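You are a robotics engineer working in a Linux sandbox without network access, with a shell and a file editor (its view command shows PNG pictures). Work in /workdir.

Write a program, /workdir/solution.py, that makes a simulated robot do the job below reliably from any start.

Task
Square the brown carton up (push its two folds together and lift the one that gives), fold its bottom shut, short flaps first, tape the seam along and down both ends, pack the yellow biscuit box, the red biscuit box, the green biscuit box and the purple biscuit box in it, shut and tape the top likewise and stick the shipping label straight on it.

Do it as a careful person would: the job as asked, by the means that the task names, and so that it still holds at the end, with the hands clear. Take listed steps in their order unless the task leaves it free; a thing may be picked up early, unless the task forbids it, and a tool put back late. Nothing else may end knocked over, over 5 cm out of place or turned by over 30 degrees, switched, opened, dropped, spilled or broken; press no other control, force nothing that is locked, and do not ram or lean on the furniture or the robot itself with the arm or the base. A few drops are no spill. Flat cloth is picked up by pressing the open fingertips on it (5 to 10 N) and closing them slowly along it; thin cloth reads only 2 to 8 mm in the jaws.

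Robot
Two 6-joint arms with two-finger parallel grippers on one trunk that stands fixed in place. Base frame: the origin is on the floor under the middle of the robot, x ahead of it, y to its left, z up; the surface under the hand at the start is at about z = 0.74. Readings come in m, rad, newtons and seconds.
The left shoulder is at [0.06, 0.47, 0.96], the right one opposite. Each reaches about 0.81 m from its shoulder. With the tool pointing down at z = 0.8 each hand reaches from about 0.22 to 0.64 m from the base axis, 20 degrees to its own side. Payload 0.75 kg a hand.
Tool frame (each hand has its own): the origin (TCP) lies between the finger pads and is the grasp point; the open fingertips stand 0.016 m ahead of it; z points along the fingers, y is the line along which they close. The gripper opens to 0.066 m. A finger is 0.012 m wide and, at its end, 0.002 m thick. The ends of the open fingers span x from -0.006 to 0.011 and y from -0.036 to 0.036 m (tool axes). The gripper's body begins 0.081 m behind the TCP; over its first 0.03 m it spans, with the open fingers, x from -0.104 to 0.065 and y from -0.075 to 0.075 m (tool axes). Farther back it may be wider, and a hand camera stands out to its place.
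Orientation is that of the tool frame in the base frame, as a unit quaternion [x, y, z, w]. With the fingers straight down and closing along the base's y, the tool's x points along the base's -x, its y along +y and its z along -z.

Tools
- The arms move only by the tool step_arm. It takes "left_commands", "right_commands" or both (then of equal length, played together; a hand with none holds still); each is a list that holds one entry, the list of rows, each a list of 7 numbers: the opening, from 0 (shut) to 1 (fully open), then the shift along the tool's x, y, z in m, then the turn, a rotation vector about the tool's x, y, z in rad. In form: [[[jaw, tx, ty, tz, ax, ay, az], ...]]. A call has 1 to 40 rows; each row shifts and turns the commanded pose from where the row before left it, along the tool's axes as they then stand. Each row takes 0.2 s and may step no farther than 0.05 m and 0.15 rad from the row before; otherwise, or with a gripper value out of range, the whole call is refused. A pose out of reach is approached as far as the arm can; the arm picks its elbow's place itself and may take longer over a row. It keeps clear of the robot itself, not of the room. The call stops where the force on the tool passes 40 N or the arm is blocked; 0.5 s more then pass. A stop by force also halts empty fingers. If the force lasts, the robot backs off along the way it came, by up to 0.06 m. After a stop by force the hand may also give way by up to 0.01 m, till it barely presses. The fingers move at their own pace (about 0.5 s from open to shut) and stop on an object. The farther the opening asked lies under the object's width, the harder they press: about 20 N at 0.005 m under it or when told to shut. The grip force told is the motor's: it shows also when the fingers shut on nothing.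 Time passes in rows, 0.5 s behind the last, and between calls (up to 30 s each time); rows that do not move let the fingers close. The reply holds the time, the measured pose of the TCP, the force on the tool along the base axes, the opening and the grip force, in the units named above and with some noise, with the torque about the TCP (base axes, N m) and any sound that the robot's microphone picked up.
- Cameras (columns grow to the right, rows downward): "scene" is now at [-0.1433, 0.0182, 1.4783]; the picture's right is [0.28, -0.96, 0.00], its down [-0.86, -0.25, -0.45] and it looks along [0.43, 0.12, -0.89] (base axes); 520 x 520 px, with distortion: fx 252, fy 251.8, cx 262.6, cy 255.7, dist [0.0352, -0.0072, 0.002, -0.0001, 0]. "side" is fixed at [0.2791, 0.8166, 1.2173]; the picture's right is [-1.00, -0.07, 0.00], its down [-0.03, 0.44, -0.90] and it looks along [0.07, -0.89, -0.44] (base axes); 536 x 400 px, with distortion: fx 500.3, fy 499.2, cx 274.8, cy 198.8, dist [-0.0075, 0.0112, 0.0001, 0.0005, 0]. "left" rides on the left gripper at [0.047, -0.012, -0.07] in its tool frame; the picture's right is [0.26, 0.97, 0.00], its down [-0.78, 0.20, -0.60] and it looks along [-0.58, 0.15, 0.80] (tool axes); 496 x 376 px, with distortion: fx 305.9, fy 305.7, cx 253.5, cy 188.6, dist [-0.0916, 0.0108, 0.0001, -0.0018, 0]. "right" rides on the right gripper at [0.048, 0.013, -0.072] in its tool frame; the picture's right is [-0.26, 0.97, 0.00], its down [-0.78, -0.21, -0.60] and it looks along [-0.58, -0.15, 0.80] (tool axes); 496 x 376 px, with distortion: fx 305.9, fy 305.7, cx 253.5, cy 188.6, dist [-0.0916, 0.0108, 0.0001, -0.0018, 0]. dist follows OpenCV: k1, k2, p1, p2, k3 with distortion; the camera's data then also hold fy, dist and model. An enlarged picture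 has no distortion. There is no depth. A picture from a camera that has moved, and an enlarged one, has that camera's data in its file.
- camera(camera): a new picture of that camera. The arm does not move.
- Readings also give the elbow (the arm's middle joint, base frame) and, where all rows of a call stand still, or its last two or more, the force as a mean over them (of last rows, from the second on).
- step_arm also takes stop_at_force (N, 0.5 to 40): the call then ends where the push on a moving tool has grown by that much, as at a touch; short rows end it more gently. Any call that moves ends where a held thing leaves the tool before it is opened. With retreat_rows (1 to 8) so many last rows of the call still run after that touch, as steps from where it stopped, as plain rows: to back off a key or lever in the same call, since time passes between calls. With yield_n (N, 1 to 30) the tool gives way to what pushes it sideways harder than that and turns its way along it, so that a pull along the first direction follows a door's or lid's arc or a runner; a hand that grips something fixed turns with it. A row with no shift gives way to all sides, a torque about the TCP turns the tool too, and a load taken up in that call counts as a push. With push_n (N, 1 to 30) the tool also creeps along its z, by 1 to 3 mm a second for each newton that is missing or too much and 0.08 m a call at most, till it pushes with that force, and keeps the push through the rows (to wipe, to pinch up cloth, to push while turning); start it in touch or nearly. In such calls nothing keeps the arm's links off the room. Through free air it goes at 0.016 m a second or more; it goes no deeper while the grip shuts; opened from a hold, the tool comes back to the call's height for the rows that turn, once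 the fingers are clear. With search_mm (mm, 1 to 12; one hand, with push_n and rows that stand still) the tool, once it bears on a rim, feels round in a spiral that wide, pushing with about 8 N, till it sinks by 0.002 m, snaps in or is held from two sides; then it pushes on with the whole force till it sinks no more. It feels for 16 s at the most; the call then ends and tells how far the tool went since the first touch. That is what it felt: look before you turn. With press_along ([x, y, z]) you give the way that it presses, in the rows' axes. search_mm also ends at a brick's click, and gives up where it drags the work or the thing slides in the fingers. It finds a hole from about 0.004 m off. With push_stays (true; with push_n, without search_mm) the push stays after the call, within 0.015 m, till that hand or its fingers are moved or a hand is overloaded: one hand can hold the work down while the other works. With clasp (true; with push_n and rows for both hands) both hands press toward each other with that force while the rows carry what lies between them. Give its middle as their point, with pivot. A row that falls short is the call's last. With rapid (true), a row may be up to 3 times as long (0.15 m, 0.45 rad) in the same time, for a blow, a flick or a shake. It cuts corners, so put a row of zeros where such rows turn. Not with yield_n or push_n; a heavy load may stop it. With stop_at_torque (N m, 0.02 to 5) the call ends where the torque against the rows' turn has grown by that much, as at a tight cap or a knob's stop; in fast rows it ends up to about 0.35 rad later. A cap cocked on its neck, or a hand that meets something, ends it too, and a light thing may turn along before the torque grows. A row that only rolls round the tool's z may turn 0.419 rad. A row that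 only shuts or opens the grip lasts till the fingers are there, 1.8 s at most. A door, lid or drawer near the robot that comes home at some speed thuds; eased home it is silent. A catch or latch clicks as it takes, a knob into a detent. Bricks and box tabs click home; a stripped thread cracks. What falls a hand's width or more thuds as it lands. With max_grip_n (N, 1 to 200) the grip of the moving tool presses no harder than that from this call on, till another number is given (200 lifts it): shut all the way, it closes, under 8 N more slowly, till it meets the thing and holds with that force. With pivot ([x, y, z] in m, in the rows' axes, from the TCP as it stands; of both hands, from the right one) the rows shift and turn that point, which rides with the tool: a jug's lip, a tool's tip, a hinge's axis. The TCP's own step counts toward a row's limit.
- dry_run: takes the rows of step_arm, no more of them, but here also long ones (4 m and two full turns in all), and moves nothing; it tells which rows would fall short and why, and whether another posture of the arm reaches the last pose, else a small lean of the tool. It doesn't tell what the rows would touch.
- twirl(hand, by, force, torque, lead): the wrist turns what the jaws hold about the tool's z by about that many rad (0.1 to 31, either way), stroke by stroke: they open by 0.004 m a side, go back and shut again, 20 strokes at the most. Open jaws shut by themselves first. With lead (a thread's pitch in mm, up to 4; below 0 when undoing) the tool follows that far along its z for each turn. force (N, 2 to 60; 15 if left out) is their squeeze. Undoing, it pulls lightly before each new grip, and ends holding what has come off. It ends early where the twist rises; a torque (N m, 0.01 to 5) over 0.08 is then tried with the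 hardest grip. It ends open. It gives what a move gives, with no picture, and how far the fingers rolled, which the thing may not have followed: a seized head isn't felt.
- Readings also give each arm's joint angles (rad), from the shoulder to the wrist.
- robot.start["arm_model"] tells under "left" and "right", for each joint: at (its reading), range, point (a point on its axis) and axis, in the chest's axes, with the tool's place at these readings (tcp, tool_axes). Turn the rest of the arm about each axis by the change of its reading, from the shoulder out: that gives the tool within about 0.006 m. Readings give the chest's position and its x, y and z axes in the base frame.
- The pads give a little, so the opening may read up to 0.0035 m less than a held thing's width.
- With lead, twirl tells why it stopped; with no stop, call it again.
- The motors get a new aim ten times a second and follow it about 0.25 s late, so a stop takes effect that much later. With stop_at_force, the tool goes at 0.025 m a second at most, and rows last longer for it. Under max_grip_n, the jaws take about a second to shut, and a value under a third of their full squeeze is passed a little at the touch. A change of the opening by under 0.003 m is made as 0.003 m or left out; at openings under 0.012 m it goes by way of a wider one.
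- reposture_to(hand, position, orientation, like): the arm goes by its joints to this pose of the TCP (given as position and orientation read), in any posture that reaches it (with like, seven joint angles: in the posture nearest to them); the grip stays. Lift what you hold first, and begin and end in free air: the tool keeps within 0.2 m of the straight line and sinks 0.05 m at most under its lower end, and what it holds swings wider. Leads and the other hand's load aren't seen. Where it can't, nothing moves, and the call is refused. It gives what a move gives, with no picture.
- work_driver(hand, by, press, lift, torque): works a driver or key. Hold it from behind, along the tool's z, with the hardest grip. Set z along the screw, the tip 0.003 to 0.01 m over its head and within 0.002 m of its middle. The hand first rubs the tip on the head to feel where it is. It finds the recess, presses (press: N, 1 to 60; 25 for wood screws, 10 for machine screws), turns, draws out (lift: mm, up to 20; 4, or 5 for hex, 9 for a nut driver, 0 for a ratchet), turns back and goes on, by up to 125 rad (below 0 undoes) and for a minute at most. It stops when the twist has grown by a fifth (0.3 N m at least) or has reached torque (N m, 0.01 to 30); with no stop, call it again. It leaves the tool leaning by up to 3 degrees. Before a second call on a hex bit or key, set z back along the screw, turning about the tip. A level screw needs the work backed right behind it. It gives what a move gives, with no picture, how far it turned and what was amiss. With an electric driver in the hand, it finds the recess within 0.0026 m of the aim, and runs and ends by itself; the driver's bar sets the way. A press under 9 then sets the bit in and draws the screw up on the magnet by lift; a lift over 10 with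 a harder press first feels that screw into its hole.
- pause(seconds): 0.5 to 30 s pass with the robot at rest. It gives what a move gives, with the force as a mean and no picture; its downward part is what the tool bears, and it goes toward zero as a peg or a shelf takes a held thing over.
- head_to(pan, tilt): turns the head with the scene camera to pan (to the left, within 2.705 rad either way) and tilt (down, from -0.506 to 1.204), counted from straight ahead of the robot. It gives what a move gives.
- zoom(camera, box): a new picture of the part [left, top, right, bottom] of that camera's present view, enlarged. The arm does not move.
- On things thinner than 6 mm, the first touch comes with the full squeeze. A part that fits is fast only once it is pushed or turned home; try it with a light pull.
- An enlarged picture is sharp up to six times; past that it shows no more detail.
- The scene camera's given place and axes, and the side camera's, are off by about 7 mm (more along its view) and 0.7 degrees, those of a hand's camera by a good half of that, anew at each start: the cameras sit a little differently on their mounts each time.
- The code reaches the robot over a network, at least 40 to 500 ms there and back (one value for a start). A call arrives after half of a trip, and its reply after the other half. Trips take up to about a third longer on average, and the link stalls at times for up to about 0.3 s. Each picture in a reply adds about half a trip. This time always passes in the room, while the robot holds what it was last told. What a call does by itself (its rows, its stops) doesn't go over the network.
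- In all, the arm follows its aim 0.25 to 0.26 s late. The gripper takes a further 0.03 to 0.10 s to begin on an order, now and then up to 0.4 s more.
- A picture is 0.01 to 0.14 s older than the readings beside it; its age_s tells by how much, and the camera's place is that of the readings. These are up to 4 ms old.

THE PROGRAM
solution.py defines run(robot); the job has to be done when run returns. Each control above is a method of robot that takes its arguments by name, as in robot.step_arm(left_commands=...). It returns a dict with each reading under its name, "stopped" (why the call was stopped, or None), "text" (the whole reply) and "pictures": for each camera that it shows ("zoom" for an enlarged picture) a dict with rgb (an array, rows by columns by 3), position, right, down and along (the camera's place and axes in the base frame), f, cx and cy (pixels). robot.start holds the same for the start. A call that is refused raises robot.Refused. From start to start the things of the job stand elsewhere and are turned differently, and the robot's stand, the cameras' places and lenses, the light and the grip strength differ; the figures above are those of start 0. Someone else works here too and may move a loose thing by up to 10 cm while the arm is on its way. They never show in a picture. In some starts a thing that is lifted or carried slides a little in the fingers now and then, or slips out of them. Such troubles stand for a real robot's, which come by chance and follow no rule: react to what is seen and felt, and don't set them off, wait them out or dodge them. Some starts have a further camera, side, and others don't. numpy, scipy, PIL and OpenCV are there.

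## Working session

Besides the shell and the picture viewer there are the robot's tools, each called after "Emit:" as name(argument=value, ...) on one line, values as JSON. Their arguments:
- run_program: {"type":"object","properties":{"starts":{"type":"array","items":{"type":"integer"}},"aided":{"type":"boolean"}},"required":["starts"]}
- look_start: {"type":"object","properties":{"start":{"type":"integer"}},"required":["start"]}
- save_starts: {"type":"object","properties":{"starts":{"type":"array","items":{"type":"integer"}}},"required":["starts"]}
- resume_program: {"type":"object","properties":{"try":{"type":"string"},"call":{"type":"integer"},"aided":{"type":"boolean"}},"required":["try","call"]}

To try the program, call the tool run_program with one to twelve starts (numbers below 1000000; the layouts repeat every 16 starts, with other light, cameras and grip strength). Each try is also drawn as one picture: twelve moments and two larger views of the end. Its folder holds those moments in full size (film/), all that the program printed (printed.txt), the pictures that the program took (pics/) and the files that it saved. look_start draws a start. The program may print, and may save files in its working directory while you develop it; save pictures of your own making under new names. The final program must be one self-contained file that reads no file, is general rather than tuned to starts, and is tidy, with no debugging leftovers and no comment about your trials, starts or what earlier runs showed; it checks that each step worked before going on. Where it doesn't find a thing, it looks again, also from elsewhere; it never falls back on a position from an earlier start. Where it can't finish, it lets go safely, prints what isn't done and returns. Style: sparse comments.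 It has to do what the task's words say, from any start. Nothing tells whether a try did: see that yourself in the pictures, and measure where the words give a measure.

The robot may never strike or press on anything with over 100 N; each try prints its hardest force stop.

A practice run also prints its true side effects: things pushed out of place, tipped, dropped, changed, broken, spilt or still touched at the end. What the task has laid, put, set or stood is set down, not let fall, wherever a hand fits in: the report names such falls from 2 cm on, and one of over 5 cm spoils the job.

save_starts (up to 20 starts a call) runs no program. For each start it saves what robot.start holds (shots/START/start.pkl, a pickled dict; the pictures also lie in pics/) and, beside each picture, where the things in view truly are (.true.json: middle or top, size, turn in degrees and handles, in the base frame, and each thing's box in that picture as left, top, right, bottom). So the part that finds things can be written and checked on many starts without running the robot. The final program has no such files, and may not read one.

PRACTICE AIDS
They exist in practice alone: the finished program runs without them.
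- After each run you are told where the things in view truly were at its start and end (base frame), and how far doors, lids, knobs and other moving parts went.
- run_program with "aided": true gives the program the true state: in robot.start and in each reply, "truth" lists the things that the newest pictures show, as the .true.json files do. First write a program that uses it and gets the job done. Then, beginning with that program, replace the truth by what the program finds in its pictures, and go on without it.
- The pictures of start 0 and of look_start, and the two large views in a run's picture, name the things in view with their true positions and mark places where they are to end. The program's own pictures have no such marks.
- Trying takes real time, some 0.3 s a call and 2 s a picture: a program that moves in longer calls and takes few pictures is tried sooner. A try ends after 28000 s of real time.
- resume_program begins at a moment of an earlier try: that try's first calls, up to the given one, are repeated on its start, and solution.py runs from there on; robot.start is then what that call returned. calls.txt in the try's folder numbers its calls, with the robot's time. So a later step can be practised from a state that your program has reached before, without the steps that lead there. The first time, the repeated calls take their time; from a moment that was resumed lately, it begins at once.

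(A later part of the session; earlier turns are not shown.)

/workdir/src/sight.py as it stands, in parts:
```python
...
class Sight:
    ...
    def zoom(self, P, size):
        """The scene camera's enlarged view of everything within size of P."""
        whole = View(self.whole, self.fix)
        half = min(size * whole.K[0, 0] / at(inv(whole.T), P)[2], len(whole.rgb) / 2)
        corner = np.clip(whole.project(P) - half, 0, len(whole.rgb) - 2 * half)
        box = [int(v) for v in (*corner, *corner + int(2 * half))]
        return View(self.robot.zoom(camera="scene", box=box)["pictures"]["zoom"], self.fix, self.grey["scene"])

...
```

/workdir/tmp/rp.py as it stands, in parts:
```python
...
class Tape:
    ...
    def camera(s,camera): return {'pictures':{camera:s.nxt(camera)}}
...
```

View /workdir/tmp/m.png

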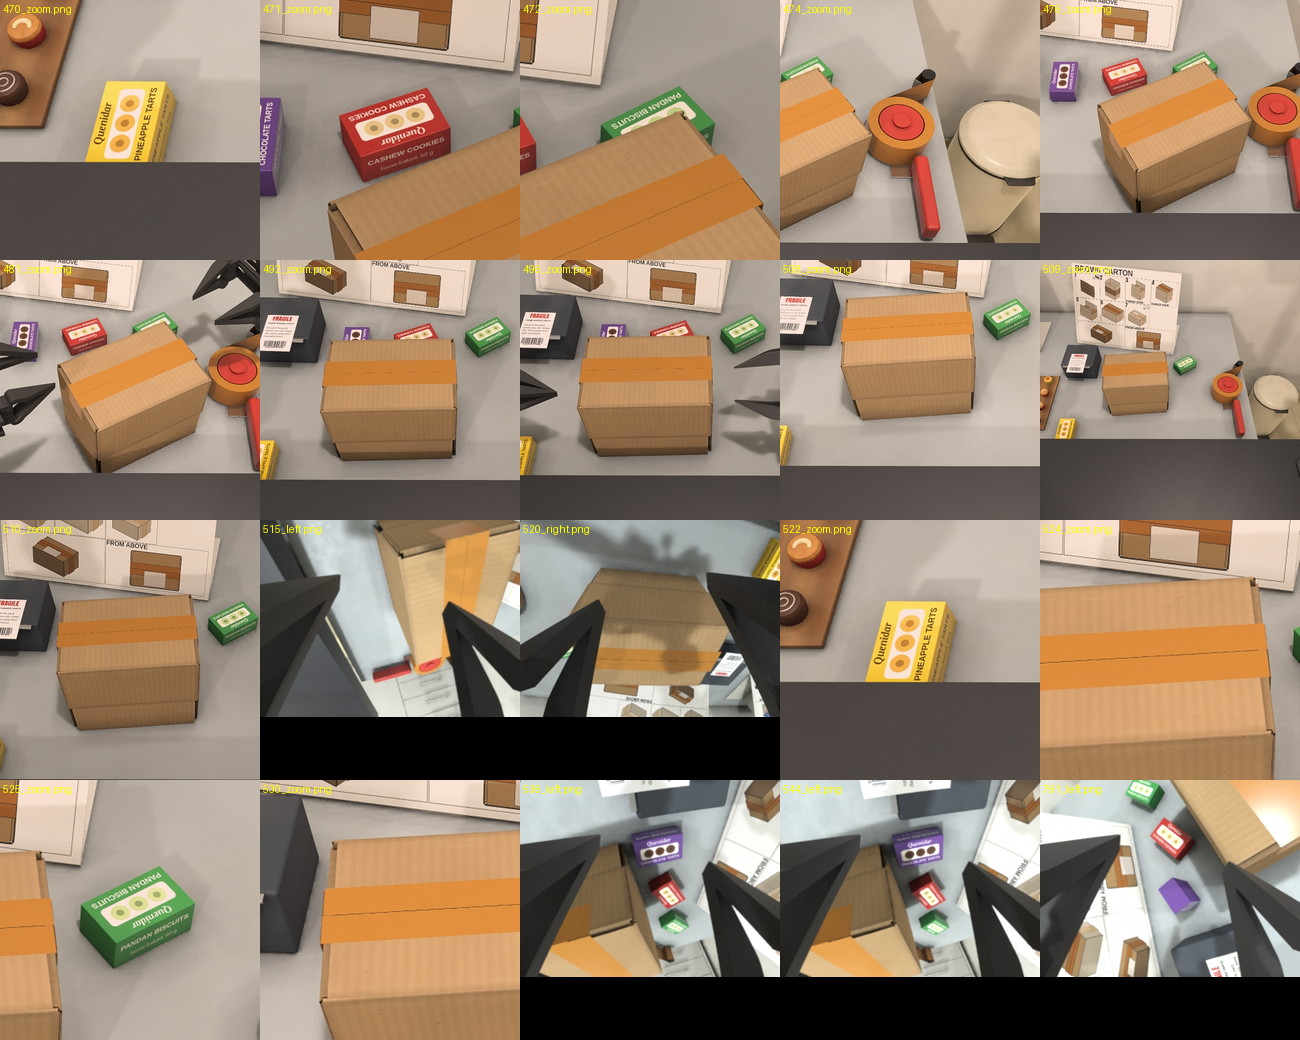

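```bash
cd /workdir && sed -n '/    def slide/,/    def pick/p' src/job.py; sed -n '/    def stand(/,/    def short_flaps/p' src/job.py; grep -n "def clasp\|def squeeze\|def tip_at\|def leaning\|def upright" -A9 src/job.py src/core.py | cut -d- -f2- | head -60; grep -h " carton " runs/1[0-3]*_start*/log.txt | head -5
```

```text
    def slide(self, C, goal, pitch=9):
        """Clasp the end walls between the open fingertips and slide the carton to goal."""
        def clasp(s, share, back=0.0, up=0.0):
            return blend(C, goal, share) @ tip_at([0.018, s * (LONG + 0.002 + back), up - 0.016], upright(inward(s, pitch)))

        self.jaws(0.9, rest=0)
        self.enter_both(clasp, (0, 0.03, 0.08), (0, 0.02), 0, 0.5, 1, (1, 0.03, 0.06))
        self.sight.confirm("carton")
        self.both(clasp, (0, 0.02), speed=0.1, rest=1)
        self.rig.settle(*HANDS, within=0.002)
        self.both(clasp, 0, speed=0.04, push=squeeze(C, 10), rest=1)
        for share in (0.5, 1):
            self.rig.fits(body(blend(C, goal, share)))
        self.both(clasp, 0.25, 0.5, 0.75, 1, speed=0.08, spin=0.3, push=squeeze(goal, 10), rest=1)
        self.both(clasp, (1, 0.02), speed=0.05, push=squeeze(goal, 0))
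        self.both(clasp, (1, 0.04, 0.03))

    def lay_down(self, C, x, pitch, spare):
        """Clasp the end walls between three fingertips and tip the carton onto its far wall, its middle at x and spare above the table."""
        def carton(share, up=0.0):
            z = TABLE + up + (WIDE + 0.0035) * sin(90 * share) + (WALL / 2 + FLAP) * cos(90 * share)
            return flat(C[0, 3] + share * (x - C[0, 3]), C[1, 3], z, yaw_of(C)) @ frame(turn(Y, 90 * share))

        def clasp(s, share, back=0.0, up=0.0):
            B = carton(share, up)
            R = C[:3, :3] @ turn(Y, 0 if s > 0 else 90 * share - 45) @ upright(inward(s, pitch))
            return tip_at(at(B, [-0.054 if s > 0 else -0.041, s * (LONG + 0.002 + back), 0.005]), R)

        roll = [(v, 0, min(0.008, 0.04 * v, spare + 0.04 * (1 - v))) for v in np.linspace(0, 1, 11)]
        self.rig.move(jaw={"left": 0, "right": 0.75})
        self.enter_both(clasp, (0, 0.03, 0.06), (0, 0.02), *roll, (1, 0.03, 0.06))
        self.sight.confirm("carton")
        self.both(clasp, (0, 0.02), speed=0.1, rest=1)
        self.rig.settle(*HANDS, within=0.002)
        self.both(clasp, 0, speed=0.04, push=squeeze(C, 11), rest=1)
        self.note("clasped")
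        for share in (0.3, 0.6, 1):
            self.rig.fits(part(carton(share), [0, 0, -FLAP / 2], [0.14, 0.206, WALL + FLAP]))
        self.both(clasp, *roll[1:], speed=0.08, spin=0.4, rest=1)
        self.note("rolled")
        self.both(clasp, (1, 0.02, spare), speed=0.05, push=squeeze(C, 0))
        self.both(clasp, (1, 0.04, 0.08))

    def pick(self, name, hand, grip):
    def stand(self, K, C, pitch=41):
        """Take the lying carton by the short flaps at its near end and stand it with that end up."""
        rig = self.rig
        end = C @ frame(np.column_stack([Y, X, -Z]), [0, 0, -WALL / 2])
        R = aim([0, -cos(pitch), sin(pitch)], X)
        R = R if R[1, 0] < 0 else R @ turn(Z, 180)

        def carton(share, up):
            T = blend(K, end, share)
            if up:
                T[2, 3] = TABLE + up + (end[2, 3] - TABLE) * sin(90 * share) + 0.07 * cos(90 * share) + 0.02 * sin(180 * share)
            return T

        def pinch(s, share, back=0.0, up=0.0):
            return carton(share, up) @ tip_at(np.array([s * (LONG + 0.0015), 0.0022 * (pitch - 36), -0.094]) - back * R[:, 2], R)

        way = [(v, 0, 0.012) for v in np.linspace(0, 1, 12)] + [(1,)]
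        self.jaws(0.7, rest=0)
        self.enter_both(pinch, (0, 0.06, 0.07), (0, 0.042), (0,), *way)
        self.sight.confirm("carton")
        self.both(pinch, (0, 0.042), rest=1)
        rig.settle(*HANDS, within=0.002)
        self.both(pinch, (0,), speed=0.06, rest=1)
        self.pinch_both()
        for share in np.linspace(0, 1, 6):
            rig.fits(part(carton(share, 0.012), [0, 0, (end[2, 3] - TABLE - 0.1135) / 2], [0.206, 0.14, end[2, 3] - TABLE + 0.1135]))
        self.both(pinch, *way[:-1], speed=0.1)
        self.both(pinch, (1,), speed=0.03, rest=1)
        self.jaws(0.6, rest=2)
        self.both(above_end(C), (0.07, -35), (0.11, -10), speed=0.12)
        rig.park()

    def flare(self, C, start):
        """While the left hand holds the carton down, bend its far flap outward to make room for packing."""
        rig = self.rig

        def pinch(angle, back=0.0):
            R = upright(inward(-1, 45))
            return C @ frame(turn(Y, angle), [WIDE, 0, 0]) @ tip_at(np.array([0.0015, -0.035, 0.05]) - back * R[:, 2], R)

        bend = [pinch(a) for a in np.linspace(start, 75, 7)]
        grasp = [above_end(C)(1, up, tilt) for up, tilt in ((0.11, -20), (0.048, -20))]
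        rig.move(jaw={"left": 0.6, "right": 0.5})
        rig.enter("left", grasp)
        rig.enter("right", [pinch(start, 0.05)] + bend + [pinch(40, 0.05)])
        rig.settle(*HANDS, within=0.002)
        self.sight.confirm("carton")
        rig.move(grasp[1], bend[0], speed=0.06, rest=1)
        self.pinch_both()
        rig.fits(part(C, [0.03, 0, 0.03], [0.2, 0.206, 0.07]))
        rig.move(push={"left": -10 * Z})
        rig.go("right", bend, spin=0.4, rest=1)
        self.note("bent")
        rig.pause(15)
        rig.go("right", [pinch(55), pinch(40)], spin=0.4, rest=1)
        rig.move(jaw={"left": 0.6, "right": 0.4}, push={"left": 0 * Z}, rest=2)
        rig.move(grasp[0], pinch(40, 0.05), speed=0.1)
        rig.park()

    def short_flaps(self, C):
src/job.py:20:def leaning(outward, forward=0.0):
21-    """Fingers down and closing along y, the wrist leant to the left and toward the robot."""
22-    return turn(Y, -forward) @ turn(X, -outward) @ DOWN
23-
24-
25-def inward(s, pitch):
26-    """Fingers pointing in from the left (s = 1) or right end, closing across, the camera block on top."""
27-    return aim([0, -s * cos(pitch), -sin(pitch)], -s * X)
28-
29-
src/job.py:30:def upright(R):
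31-    return R if R[2, 0] < 0 else R @ turn(Z, 180)
32-
33-
34-def gun_grip(swing):
35-    """The tool in the frame of the gun, which has swung by this much from the fingers' line."""
36-    return frame(aim([cos(swing), 0, sin(swing)], Y), [GRIP, 0, 0]) @ frame(None, [-0.004, 0, -0.012])
37-
38-
39-def carrying(lean):
-
src/job.py:58:def squeeze(T, force):
59-    """Both hands' push toward each other along the y of T."""
60-    return {hand: -s * force * T[:3, 1] for hand, s in SIGNS}
61-
62-
63-def above_end(C):
64-    return lambda s, up, tilt: C @ tip_at([0.005, s * (LONG + 0.0015), up], leaning(0, tilt))
65-
66-
67-def pincer(pitch, yaw, depth):
-
src/job.py:604:        def clasp(s, share, back=0.0, up=0.0):
605-            return blend(C, goal, share) @ tip_at([0.018, s * (LONG + 0.002 + back), up - 0.016], upright(inward(s, pitch)))
606-
607-        self.jaws(0.9, rest=0)
608-        self.enter_both(clasp, (0, 0.03, 0.08), (0, 0.02), 0, 0.5, 1, (1, 0.03, 0.06))
609-        self.sight.confirm("carton")
610-        self.both(clasp, (0, 0.02), speed=0.1, rest=1)
611-        self.rig.settle(*HANDS, within=0.002)
612-        self.both(clasp, 0, speed=0.04, push=squeeze(C, 10), rest=1)
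613-        for share in (0.5, 1):
-
src/job.py:625:        def clasp(s, share, back=0.0, up=0.0):
626-            B = carton(share, up)
627-            R = C[:3, :3] @ turn(Y, 0 if s > 0 else 90 * share - 45) @ upright(inward(s, pitch))
628-            return tip_at(at(B, [-0.054 if s > 0 else -0.041, s * (LONG + 0.002 + back), 0.005]), R)
629-
630-        roll = [(v, 0, min(0.008, 0.04 * v, spare + 0.04 * (1 - v))) for v in np.linspace(0, 1, 11)]
631-        self.rig.move(jaw={"left": 0, "right": 0.75})
632-        self.enter_both(clasp, (0, 0.03, 0.06), (0, 0.02), *roll, (1, 0.03, 0.06))
633-        self.sight.confirm("carton")
634-        self.both(clasp, (0, 0.02), speed=0.1, rest=1)
-
src/core.py:109:def tip_at(p, R, side=0.0):
110-    """Tool pose that puts the fingertips at p."""
111-    return frame(R, np.asarray(p, float) - R @ [0, side, TIP])
112-
113-
114-def blend(A, B, s):
  287 see carton [0.345 -0.00511 26.1 89.4 90 90 90 90] 0.66 0.346 -0.005 26 th90 bb44 fb40 lb110 rb86
  287 see carton [0.345 -0.00511 26.1 89.4 90 90 90 90] 0.66 0.346 -0.005 26 th90 bb44 fb40 lb110 rb86
  304 see carton [0.334 0.0116 26.5 90.3 42.9 83 36 89.8] 0.79 ?
  317 see carton [0.334 0.0115 26.4 89.7 90 90 90.3 90] 0.72 0.335 0.011 26 th90 
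  366 see carton [0.335 0.0112 25.8 89.9 89.9 90 90 90] 0.76 0.335 0.011 26 th90 lb91 rb91
```

```bash
cd /workdir && sed -n '436,459p' runs/137_start111/calls.txt | awk '{printf "%s %s %s| ", $1,$2,substr($4,1,4)}'; cat src/dev.py
```

```text
436 902.2 step| 437 905.6 step| 438 907.2 step| 439 908.2 step| 440 914.9 step| 441 921.8 step| 442 922.1 zoom| 443 924.0 step| 444 930.7 step| 445 937.2 step| 446 937.5 zoom| 447 939.8 step| 448 941.0 step| 449 942.1 step| 450 943.3 step| 451 944.8 step| 452 949.8 step| 453 951.2 step| 454 952.7 step| 455 959.1 step| 456 965.9 step| 457 966.2 zoom| 458 966.9 zoom| 459 981.0 zoom| 

import json, pickle, os, sys, types, traceback, time
np.set_printoptions(precision=4, suppress=True, linewidth=220)
_LOG = open("log.txt", "w")
TRUTH, CALLS, OPT = {}, [0], {"watch": False}
def log(*a):
    print(*a, file=_LOG, flush=True)
def fmt(c):
    if isinstance(c, np.ndarray) and c.shape == (4, 4): return '(%.3f %.3f %.0f)' % tuple(place_of(c))
    if isinstance(c, (tuple, list, np.ndarray)): return '[' + ' '.join(map(fmt, c)) + ']'
    return '%.3g' % c if isinstance(c, (float, np.floating)) else str(c)
def mm(v): return '[' + ' '.join('%.0f' % (1000 * x) for x in v) + ']'
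class Counter:
    def __init__(self, robot):
        self._r, self.start, self.Refused = robot, robot.start, robot.Refused
    def __getattr__(self, k):
        f = getattr(self._r, k)
        def call(**kw):
            CALLS[0] += 1
            r = f(**kw)
            if k in ("zoom", "camera") and "truth" in r:
                TRUTH.clear(); TRUTH.update({t["name"].replace("brown carton ", "").replace(" biscuit box", ""): t for t in r["truth"]})
            hs = " ".join(l for l in r["text"].split("\n") if l.startswith("heard"))
            if r.get("stopped"): log(f"!! {CALLS[0]} {k}", r["stopped"][:100], hs)
            elif hs: log(f"   {CALLS[0]}", hs[:100])
            if k == "step_arm":
                extra = [l for l in r["text"].split("\n") if l.strip() and not l.startswith(("time_s", "left_", "right_", "chest", "head", "left joints", "right joints", "truth", "heard", "stop"))]
                if extra: log(f"?? {CALLS[0]}", str(extra)[:250])
            return r
        return call
def true_box():
    t = TRUTH
    th = [t[k]["now"] if k != "back wall" else 180 - t[k]["now"] for k in ("right wall", "left wall", "back wall") if k in t]
    th = th[0] if th else 90.0
    c, s = cos(th), sin(th)
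    o = np.array([-0.067 * c, 0.067 * s, 0])
    loc = {"left wall": (0.1 - 0.134 * c, 0.134 * s, 0), "right wall": (-0.1, 0, 0), "back wall": (-0.1 - 0.134 * c, 0.134 * s, 0)}
    for e, sg in (("bottom", -1), ("top", 1)):
        loc.update({f"front {e} flap": (0, -0.0015, sg * 0.0455), f"back {e} flap": (-0.134 * c, 0.134 * s + 0.0015, sg * 0.0455),
                    f"left {e} flap": (0.1015 - 0.067 * c, 0.067 * s, sg * 0.042), f"right {e} flap": (-0.1015 - 0.067 * c, 0.067 * s, sg * 0.042)})
    A, B = [], []
    for k, p in loc.items():
        if k in t: A.append(np.array(p) - o); B.append(t[k]["pivot"])
        if k in t and k.endswith("wall"): A.append(np.array(p) - o - 0.06 * Z); B.append(t[k]["pivot"] + 0.06 * np.array(t[k]["axis"]))
    if "brown carton" in t: A.append(np.array([0, -0.0015, 0]) - o); B.append(t["brown carton"]["centre"])
    A, B = np.array(A), np.array(B); assert len(A) >= 3
    R = Rot.align_vectors(B - B.mean(0), A - A.mean(0))[0].as_matrix()
    return frame(R, B.mean(0) - R @ A.mean(0)), th
def true_carton():
    try: K, th = true_box()
    except Exception: return "?"
    p = at(K, [0.067 * cos(th), -0.067 * sin(th), 0]) if abs(K[2, 2]) < 0.5 else K[:3, 3]
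    fl = " ".join(f"{k[0]}{k.split()[1][0]}{v['now']:.0f}" for k, v in sorted(TRUTH.items(), key=lambda kv: kv[0].split()[1:] + [kv[0]]) if k.endswith("flap") and abs(v["now"]) > 3)
    fl = fl.replace("bb90 ", "").replace("fb90 ", "").replace("lb90 ", "").replace("rb90", "")
    tilt = min(np.degrees(np.arccos(min(1, abs(K[2, k])))) for k in (1, 2))
    return f"{p[0]:.3f} {p[1]:.3f} {wrap(yaw_of(K) - 90, 180):.0f} th{th:.0f}" + (f" tilt{tilt:.0f} z{K[2, 3]:.3f}" if tilt > 2 else "") + " " + fl
def true_gun(rig):
    g = TRUTH["red tape gun"]; h = np.array(g["handles"][0]); d = np.array(g["centre"]) - h
    return frame(Rot.align_vectors([unit(d), rig.pose("right")[:3, 1]], [unit([0.093, 0.017, 0]), Y], weights=[100, 1])[0].as_matrix(), h)
_fit, LAST = fit, []
def fit(views, model, guess, doubt, screens=()):
    x, share = _fit(views, model, guess, doubt, screens); LAST.append((views[0], model(*x), screens, share)); del LAST[:-40]
    return x, share
def overlay(name, v, parts, screens):
    im = np.clip(v.rgb * 130, 0, 255).astype(np.uint8).copy()
    for u, w in v.outline(parts, screens)[2]: cv2.circle(im, (int(round(u)), int(round(w))), 1, (0, 255, 255), -1)
    cv2.imwrite(f"v{CALLS[0]:04d}_{name.replace(' ', '_')}.jpg", im[..., ::-1])
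def sight_note(self, name, *w):
    if name in HANDS: return (w[0] < 7 or w[1] > 0.9) and log("  align", name, *map(fmt, w[:3]))
    if name == "contents": return log(f"  {CALLS[0]} contents", w[0])
    if name == "tape":
        im = np.clip(w[0].rgb * 150, 0, 255).astype(np.uint8).copy()
        for u, v in w[0].project(w[1]): cv2.circle(im, (int(round(u)), int(round(v))), 1, (0, 255, 255), -1)
        cv2.imwrite(f"v{CALLS[0]:04d}_tape.jpg", im[..., ::-1])
        return log(f"  {CALLS[0]} tape", *(["%.2f" % v for v in w[2]] if w[2].max() > 0.75 else ["ok %.2f" % w[2].max()]))
    x, share, t = w[0], w[1], ""
    for v, parts, screens, s in LAST[::-1]:
        if s == share: overlay(name, v, parts, screens); break
    if name.startswith("confirm"):
        if (share > 0.45 and np.hypot(*x[:2]) < 0.0055) or w[2] <= 25: return
    elif name == "carton": t = true_carton()
    elif name in TRUTH:
        b = TRUTH[name]; e = x[:2] - b["centre"][:2]; a = wrap(x[2] - b["yaw"], 180); t = f"err {mm(e)} {a:.0f}"
        if np.linalg.norm(e) < 0.003 and abs(a) < 4 and share > 0.6: return
    elif name == "gun" and "red tape gun" in TRUTH:
        g = TRUTH["red tape gun"]; t = f"err {mm(x[:2] - at(flat(*g['handles'][0], g['yaw']), ROLL)[:2])} {x[2] - g['yaw']:.0f}"
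    elif name in ("feeder", "label") and "shipping label" in TRUTH:
        b = TRUTH["shipping label"]; t = f"true {b['centre']} {b['yaw']} {b['tilt']}"
    elif name == "held":
        if "red tape gun" not in TRUTH: return
        G = true_gun(self.rig); E = LAST[-1][1][3].T[:3, 3]; H = inv(self.rig.pose("right")) @ G
        return log(f"  {CALLS[0]} held {share:.2f} err", mm(E - at(G, ROLLER)), "psi", round(np.degrees(np.arctan2(H[0, 0], H[2, 0]))))
    log(f"  {CALLS[0]} see {name}", fmt(x), f"{share:.2f}", *w[2:], t)
Sight.note = sight_note
def job_note(self, tag, *w):
    rig = self.rig
    if isinstance(rig, Rehearsal): return
    if tag == "step":
        log(f"## step {w[0]} {list(WORK)[w[0]]} try {w[1]} call {CALLS[0]} t={rig.reply['time_s']:.0f} real={time.time() - T0:.0f}")
        if not w[1]: checkpoint(self, w[0])
        if w[0] >= OPT.get("stop", 99) or w[1] >= OPT.get("tries", 9): raise SystemError("stop")
    elif tag == "trouble":
        log("!! TROUBLE", CALLS[0], str(w[0])[:110], [f.name for f in traceback.extract_tb(w[0].__traceback__)[1:] if f.name not in ("play", "move", "go", "both", "perform")])
        peek(self, "trouble")
    elif w or tag.startswith("rated"):
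        if not tag.endswith("1.00") or "rehearse" in tag: log("  " + tag, *map(fmt, w))
    else:
        out = [f"  {CALLS[0]} {tag}: lag"] + [mm(rig.lag(h)) for h in HANDS] + ["o", *[round(1000 * rig.opening(h), 1) for h in HANDS]]
        if OPT["watch"]:
            peek(self, tag); out += [true_carton()]
            if "red tape gun" in TRUTH and TRUTH["red tape gun"]["centre"][2] > 0.78:
                D = inv(self.C) @ true_gun(rig); out += ["roller", mm(at(D, ROLLER)), "lean", round(np.degrees(np.arctan2(-D[1, 0], -D[2, 0])))]
            log(*out)
Moves.note = job_note
def peek(job, tag, size=0.26):
    if "scene" not in job.sight.grey: return
    v = job.sight.zoom(np.array([0.36, -0.04, 0.86]), size)
    cv2.imwrite(f"v{CALLS[0]:04d}_{''.join(c for c in tag if c.isalpha())[:10]}.jpg", np.clip(v.rgb * 130, 0, 255).astype(np.uint8)[..., ::-1])
def as_module():
    m = types.ModuleType(Rig.__module__); m.__dict__.update(globals()); sys.modules[Rig.__module__] = m
def checkpoint(job, n):
    robot = job.rig.robot; job.rig.robot = job.sight.robot = None
    pickle.dump((CALLS[0], n, job, dict(FAULTS)), open(f"cp{n}.pkl", "wb")); job.rig.robot = job.sight.robot = robot
T0 = time.time()
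def run(robot):
    import warnings; warnings.simplefilter('ignore')
    as_module(); OPT.update(OPTIONS); robot = Counter(robot)
    try:
        if OPT.get("cp"):
            CALLS[0], n, job, faults = pickle.load(open("/workdir/runs/" + OPT["cp"], "rb")); FAULTS.update(faults); job.rig.robot = job.sight.robot = robot; job.rig.sounds = ""; job.packed = set(job.packed); job.plans = getattr(job, "plans", {}); job.creased = False; job.label_yaw = None; job.top = getattr(job, "top", None); job.rig.awake = time.monotonic()
            if OPT.get("call"): CALLS[0] = OPT["call"]; job.rig.reply = robot.start; job.rig.rebase(*HANDS)
        else:
            rig = Rig(robot); job, n = Job(rig, Sight(rig)), 0
        OPT.get("main", carry_out)(job, n)
        peek(job, "end", 0.15); log("## end", CALLS[0], true_carton(), f"real={time.time() - T0:.0f}")
    except Exception as e:
        log("!! CRASH", repr(e), [(f.name, f.lineno) for f in traceback.extract_tb(e.__traceback__)[1:]])

_square = Moves.square
def square(self, *a):
    if type(self.rig) is not Rig or not OPT.get("trace"): return _square(self, *a)
    rig = self.rig; self.args = a; checkpoint(self, f"s{CALLS[0]}"); log("square", fmt(a), "cp", CALLS[0])
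    def step(**k):
        Rig.step(rig, **k); r = rig.reply
        P = [at(inv(a[0]) @ rig.pose(h), [0, side, TIP]) for h, side in zip(HANDS, (-0.0015, -0.033))]
        if P[0][2] < 0.012 and P[1][2] < OPT.get("upto", 0.05):
            log(f"  {CALLS[0]} L {1000*(P[0][1]-LONG):.1f} z{1000*P[0][2]:.1f}", mm(rig.lag("left")), np.round(r["left_ft_force"]).astype(int),
                f"R {1000*(P[1][1]+LONG+2*WIDE):.1f} z{1000*P[1][2]:.1f}", mm(rig.lag("right")), np.round(r["right_ft_force"]).astype(int))
    rig.step = step
    try: return _square(self, *a)
    finally: del rig.step
Moves.square = square
def square_test(job, n):
    try: job.square(*job.args)
    except Failed as e: log("FAILED", str(e)[:80])
```

```bash
cd /workdir && cat > solution.py <<'EOF'
import numpy as np
def run(robot):
    r = robot.start
    for h in ("left", "right"):
        print(h, r[h + "_position"], r[h + "_orientation"], r[h + "_ft_force"], r[h + "_opening"])
    z = robot.zoom(camera="scene", box=[170, 150, 310, 290])
    for t in z["truth"]:
        if t["name"] == "brown carton" or "wall" in t["name"]:
            print({k: (np.round(v, 4).tolist() if isinstance(v, (list, np.ndarray)) else v) for k, v in t.items() if k in ("name", "centre", "yaw", "tilt", "pivot", "axis")})
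    robot.camera(camera="left"); robot.camera(camera="right")
EOF
grep -h "see carton" runs/1[0-3]*_start*/log.txt runs/09*_start*/log.txt | sed 's/.*\] //' | awk '{print $1}' | sort -n | awk '{b=int($1*20)/20; c[b]++} END{for(k in c) print k, c[k]}' | sort -n | tr '\n' ';'; grep -H "see carton" runs/1[0-3]*_start*/log.txt runs/09*_start*/log.txt | awk '{s=$0; sub(/.*\] /,"",s); split(s,a," "); if (a[1]<0.56) print}' | sed 's/runs\///;s/\/log.txt://;s/see carton//' | cut -c1-150 | head -40
```

```text
0 1;0.05 1;0.1 4;0.15 1;0.2 2;0.25 4;0.3 2;0.35 3;0.45 2;0.5 2;0.55 2;0.6 3;0.65 16;0.7 254;0.75 378;0.8 671;0.85 270;0.9 4;111_start49  213  [0.329 -0.0645 4.54 82.2] 0.55 ?
127_start94  163  [0.372 0.021 5.3 88.4] 0.12 ?
090_start16  242  [0.345 0.0253 5.75 98] 0.12 ?
090_start16  244  [0.406 0.104 8.38 8.47] 0.32 ?
090_start16  244  [0.399 0.159 7.57 8.91] 0.35 ?
090_start16  249  [0.372 0.0672 9.16 0.615] 0.50 0.403 0.098 9 th72 tilt8 z0.823 
090_start16  254  [0.493 0.119 -42.6 1.1] 0.33 0.403 0.098 9 th72 tilt8 z0.822 
090_start17  239  [0.331 -0.0759 2.07 76.8] 0.29 ?
094_start24  731  [0.269 0.0128 6.08 89.4 37.8 85.7 55.8 85.9] 0.09 ?
096_start39  385  [0.333 0.00531 23.5 91 88.3 90 89.1 90] 0.04 ?
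096_start39  387  [0.242 0.088 34.6 89.9 90.2 90 89.2 90] 0.22 ?
096_start39  387  [0.312 0.0634 -3.32 89.8 44.2 85.1 42.6 87.6] 0.45 ?
096_start39  392  [0.293 0.0817 30.5 89.1 89.7 90.3 91.4 90] 0.27 0.343 0.030 87 th88 bb42 fb20 lb86 rb88
096_start39  397  [0.376 0.0726 35.5 89.2 91.9 90 89.4 90] 0.29 0.343 0.030 87 th88 bb42 fb20 lb86 rb88
096_start39  411  [0.306 0.0637 -4.47 89 90 90 89.9 90] 0.28 0.343 0.030 87 th88 bb42 fb20 lb86 rb88
096_start39  413  [0.374 0.0599 -3.23 88.9 90 90 90 90] 0.35 0.343 0.030 87 th88 bb42 fb20 lb86 rb88
096_start39  413  [0.377 0.0598 -5.63 86.5 90 90 90 90] 0.37 0.343 0.030 87 th88 bb42 fb20 lb86 rb88
096_start39  418  [0.245 0.0661 -4.23 89 90 90 90 90] 0.54 0.343 0.030 87 th88 bb42 fb20 lb86 rb88
096_start40  193  [0.332 -0.0929 9.21 96.3] 0.11 ?
096_start40  195  [0.524 -0.0133 -53.1 11] 0.13 ?
096_start40  195  [0.334 -0.0206 9.87 60.9] 0.16 ?
096_start40  200  [0.53 -0.00337 -57.6 -3.72] 0.20 0.405 0.004 12 th71 tilt23 z0.833 
096_start40  205  [0.412 -0.0416 11 11.1] 0.47 0.405 0.004 12 th71 tilt23 z0.833 
```

Emit:
resume_program(try="137_start111", call=451, aided=true)

```text
start 111: the program ran to its end; ended at 946 s after 3 calls; force stops 0; side effects: parcel right is still touched; parcel left is still touched; picture: runs/138_start111/film.png
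truly, at the start (base frame, m): brown carton middle [0.287, 0.097, 0.742], turned -64.0 degrees; yellow biscuit box middle [0.284, 0.282, 0.756], turned -77.0 degrees; brown carton inside top [0.251, 0.08, 0.811], turned -64.0 degrees; red biscuit box middle [0.523, 0.06, 0.756], turned 114.0 degrees; green biscuit box middle [0.538, -0.086, 0.756], turned 123.0 degrees; purple biscuit box middle [0.477, 0.183, 0.756], turned 13.0 degrees; shipping label middle [0.493, 0.319, 0.815], turned -92.0 degrees; cashew cookie middle [0.399, 0.437, 0.759], turned 51.0 degrees; cashew cookie middle [0.341, 0.437, 0.759], turned 4.0 degrees; baked pineapple tart middle [0.457, 0.437, 0.759], turned -43.0 degrees; chocolate tart middle [0.399, 0.495, 0.759], turned 51.0 degrees; chocolate tart middle [0.341, 0.495, 0.759], turned -43.0 degrees; cashew cookie middle [0.457, 0.495, 0.759], turned -43.0 degrees; chocolate tart middle [0.283, 0.437, 0.759], turned -90.0 degrees; label feeder middle [0.531, 0.318, 0.777], turned -92.0 degrees; tart board middle [0.37, 0.495, 0.744], turned -90.0 degrees
truly, at the end (base frame, m): brown carton middle [0.268, 0.086, 0.854], turned -86.0 degrees; yellow biscuit box middle [0.241, 0.323, 0.756], turned 0.0 degrees; brown carton inside top [0.337, 0.09, 0.894], turned -86.0 degrees; red biscuit box middle [0.523, 0.06, 0.756], turned 114.0 degrees; green biscuit box middle [0.538, -0.086, 0.756], turned 123.0 degrees; purple biscuit box middle [0.509, 0.182, 0.756], turned 0.0 degrees; shipping label middle [0.493, 0.319, 0.815], turned -92.0 degrees; brown carton right wall middle [0.344, -0.012, 0.854], turned to 89.7 degrees (shut 90.0, open 0.0); brown carton left wall middle [0.331, 0.191, 0.854], turned to 89.7 degrees (shut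 90.0, open 0.0); brown carton right bottom flap middle [0.342, 0.022, 0.896], turned to 90.0 degrees (shut 90.0, open 0.0); brown carton left bottom flap middle [0.333, 0.157, 0.896], turned to 90.0 degrees (shut 90.0, open 0.0); brown carton right top flap middle [0.344, -0.012, 0.778], turned to -0.0 degrees (shut 90.0, open 0.0); brown carton left top flap middle [0.331, 0.191, 0.778], turned to 0.0 degrees (shut 90.0, open 0.0); brown carton front bottom flap middle [0.302, 0.088, 0.899], turned to 90.3 degrees (shut 90.0, open 0.0); brown carton front top flap middle [0.268, 0.085, 0.774], turned to -0.4 degrees (shut 90.0, open 0.0); brown carton back bottom flap middle [0.372, 0.092, 0.9], turned to 89.8 degrees (shut 90.0, open 0.0)
truly, parts that move: brown carton left top flap turns from 90 (shut) to 0 (open) degrees: 0 at the start, 0 to 0 on the way, 0 at the end; brown carton front top flap turns from 90 (shut) to 0 (open) degrees: 0 at the start, -1.2 to 1.2 on the way, -0.4 at the end; brown carton left wall turns from 90 (shut) to 0 (open) degrees: 2 at the start, 2 to 135 on the way, 89.7 at the end; brown carton back top flap turns from 90 (shut) to 0 (open) degrees: 0 at the start, 0 to 1.5 on the way, 1.2 at the end; brown carton left bottom flap turns from 90 (shut) to 0 (open) degrees: 0 at the start, -1.1 to 142 on the way, 90 at the end; brown carton front bottom flap turns from 90 (shut) to 0 (open) degrees: 0 at the start, -0.1 to 90.5 on the way, 90.3 at the end; brown carton back wall turns from 90 (shut) to 0 (open) degrees: 178 at the start, 45 to 178 on the way, 90.3 at the end; brown carton back bottom flap turns from 90 (shut) to 0 (open) degrees: 0 at the start, 0 to 90.6 on the way, 89.8 at the end
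left [0.23, 0.1938, 0.8634] [0.543, 0.493, -0.522, 0.435] [-3.5, 14.8, 7.7] 0.0
right [0.2926, -0.0332, 0.8604] [0.664, -0.308, -0.245, -0.636] [-3.6, -17.3, 6.1] 0.0502
{'name': 'brown carton', 'centre': [0.268, 0.086, 0.854], 'yaw': -86.0, 'tilt': 90}
{'name': 'brown carton right wall', 'centre': [0.343, -0.012, 0.854], 'axis': [0.0, 0.0, 1.0], 'pivot': [0.276, -0.014, 0.854]}
{'name': 'brown carton left wall', 'centre': [0.331, 0.191, 0.854], 'axis': [0.0, 0.0, 1.0], 'pivot': [0.398, 0.193, 0.854]}
```

```bash
cd /workdir && ls runs/138_start111/pics | tail -8 | tr '\n' ' '; R=runs/138_start111/pics; python3 mont.py 4 380 runs/137_start111/pics/496_zoom.png $(ls $R/*.png | tail -3); grep -n "STIFFNESS" -A6 src/core.py | head -70
```

```text
504_zoom.json 504_zoom.png 505_left.json 505_left.png 506_right.json 506_right.png 123:STIFFNESS = np.array([85, 250, 220, 65, 130, 10])
124-LIMITS = np.array([[-3.054, 3.054], [-1.815, 1.221], [0.035, 3.106], [-3.054, 3.054], [-1.832, 2.199], [-3.054, 3.054]])
125-# How each arm truly differs from what its readings assume: at its base, in its joints' zeros and at its tool.
126-FAULTLESS = np.eye(4), np.zeros(6), np.eye(4)
127-FAULTS = dict.fromkeys(HANDS, FAULTLESS)
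128-
129-
--
167:    return (np.array(tips[1:]) - tips[0]) @ force / (1e-4 * STIFFNESS)
168-
169-
170-def slack(q):
171-    return -1.0 if q is None else min((q - LIMITS[:, 0]).min(), (LIMITS[:, 1] - q).min())
172-
173-
```

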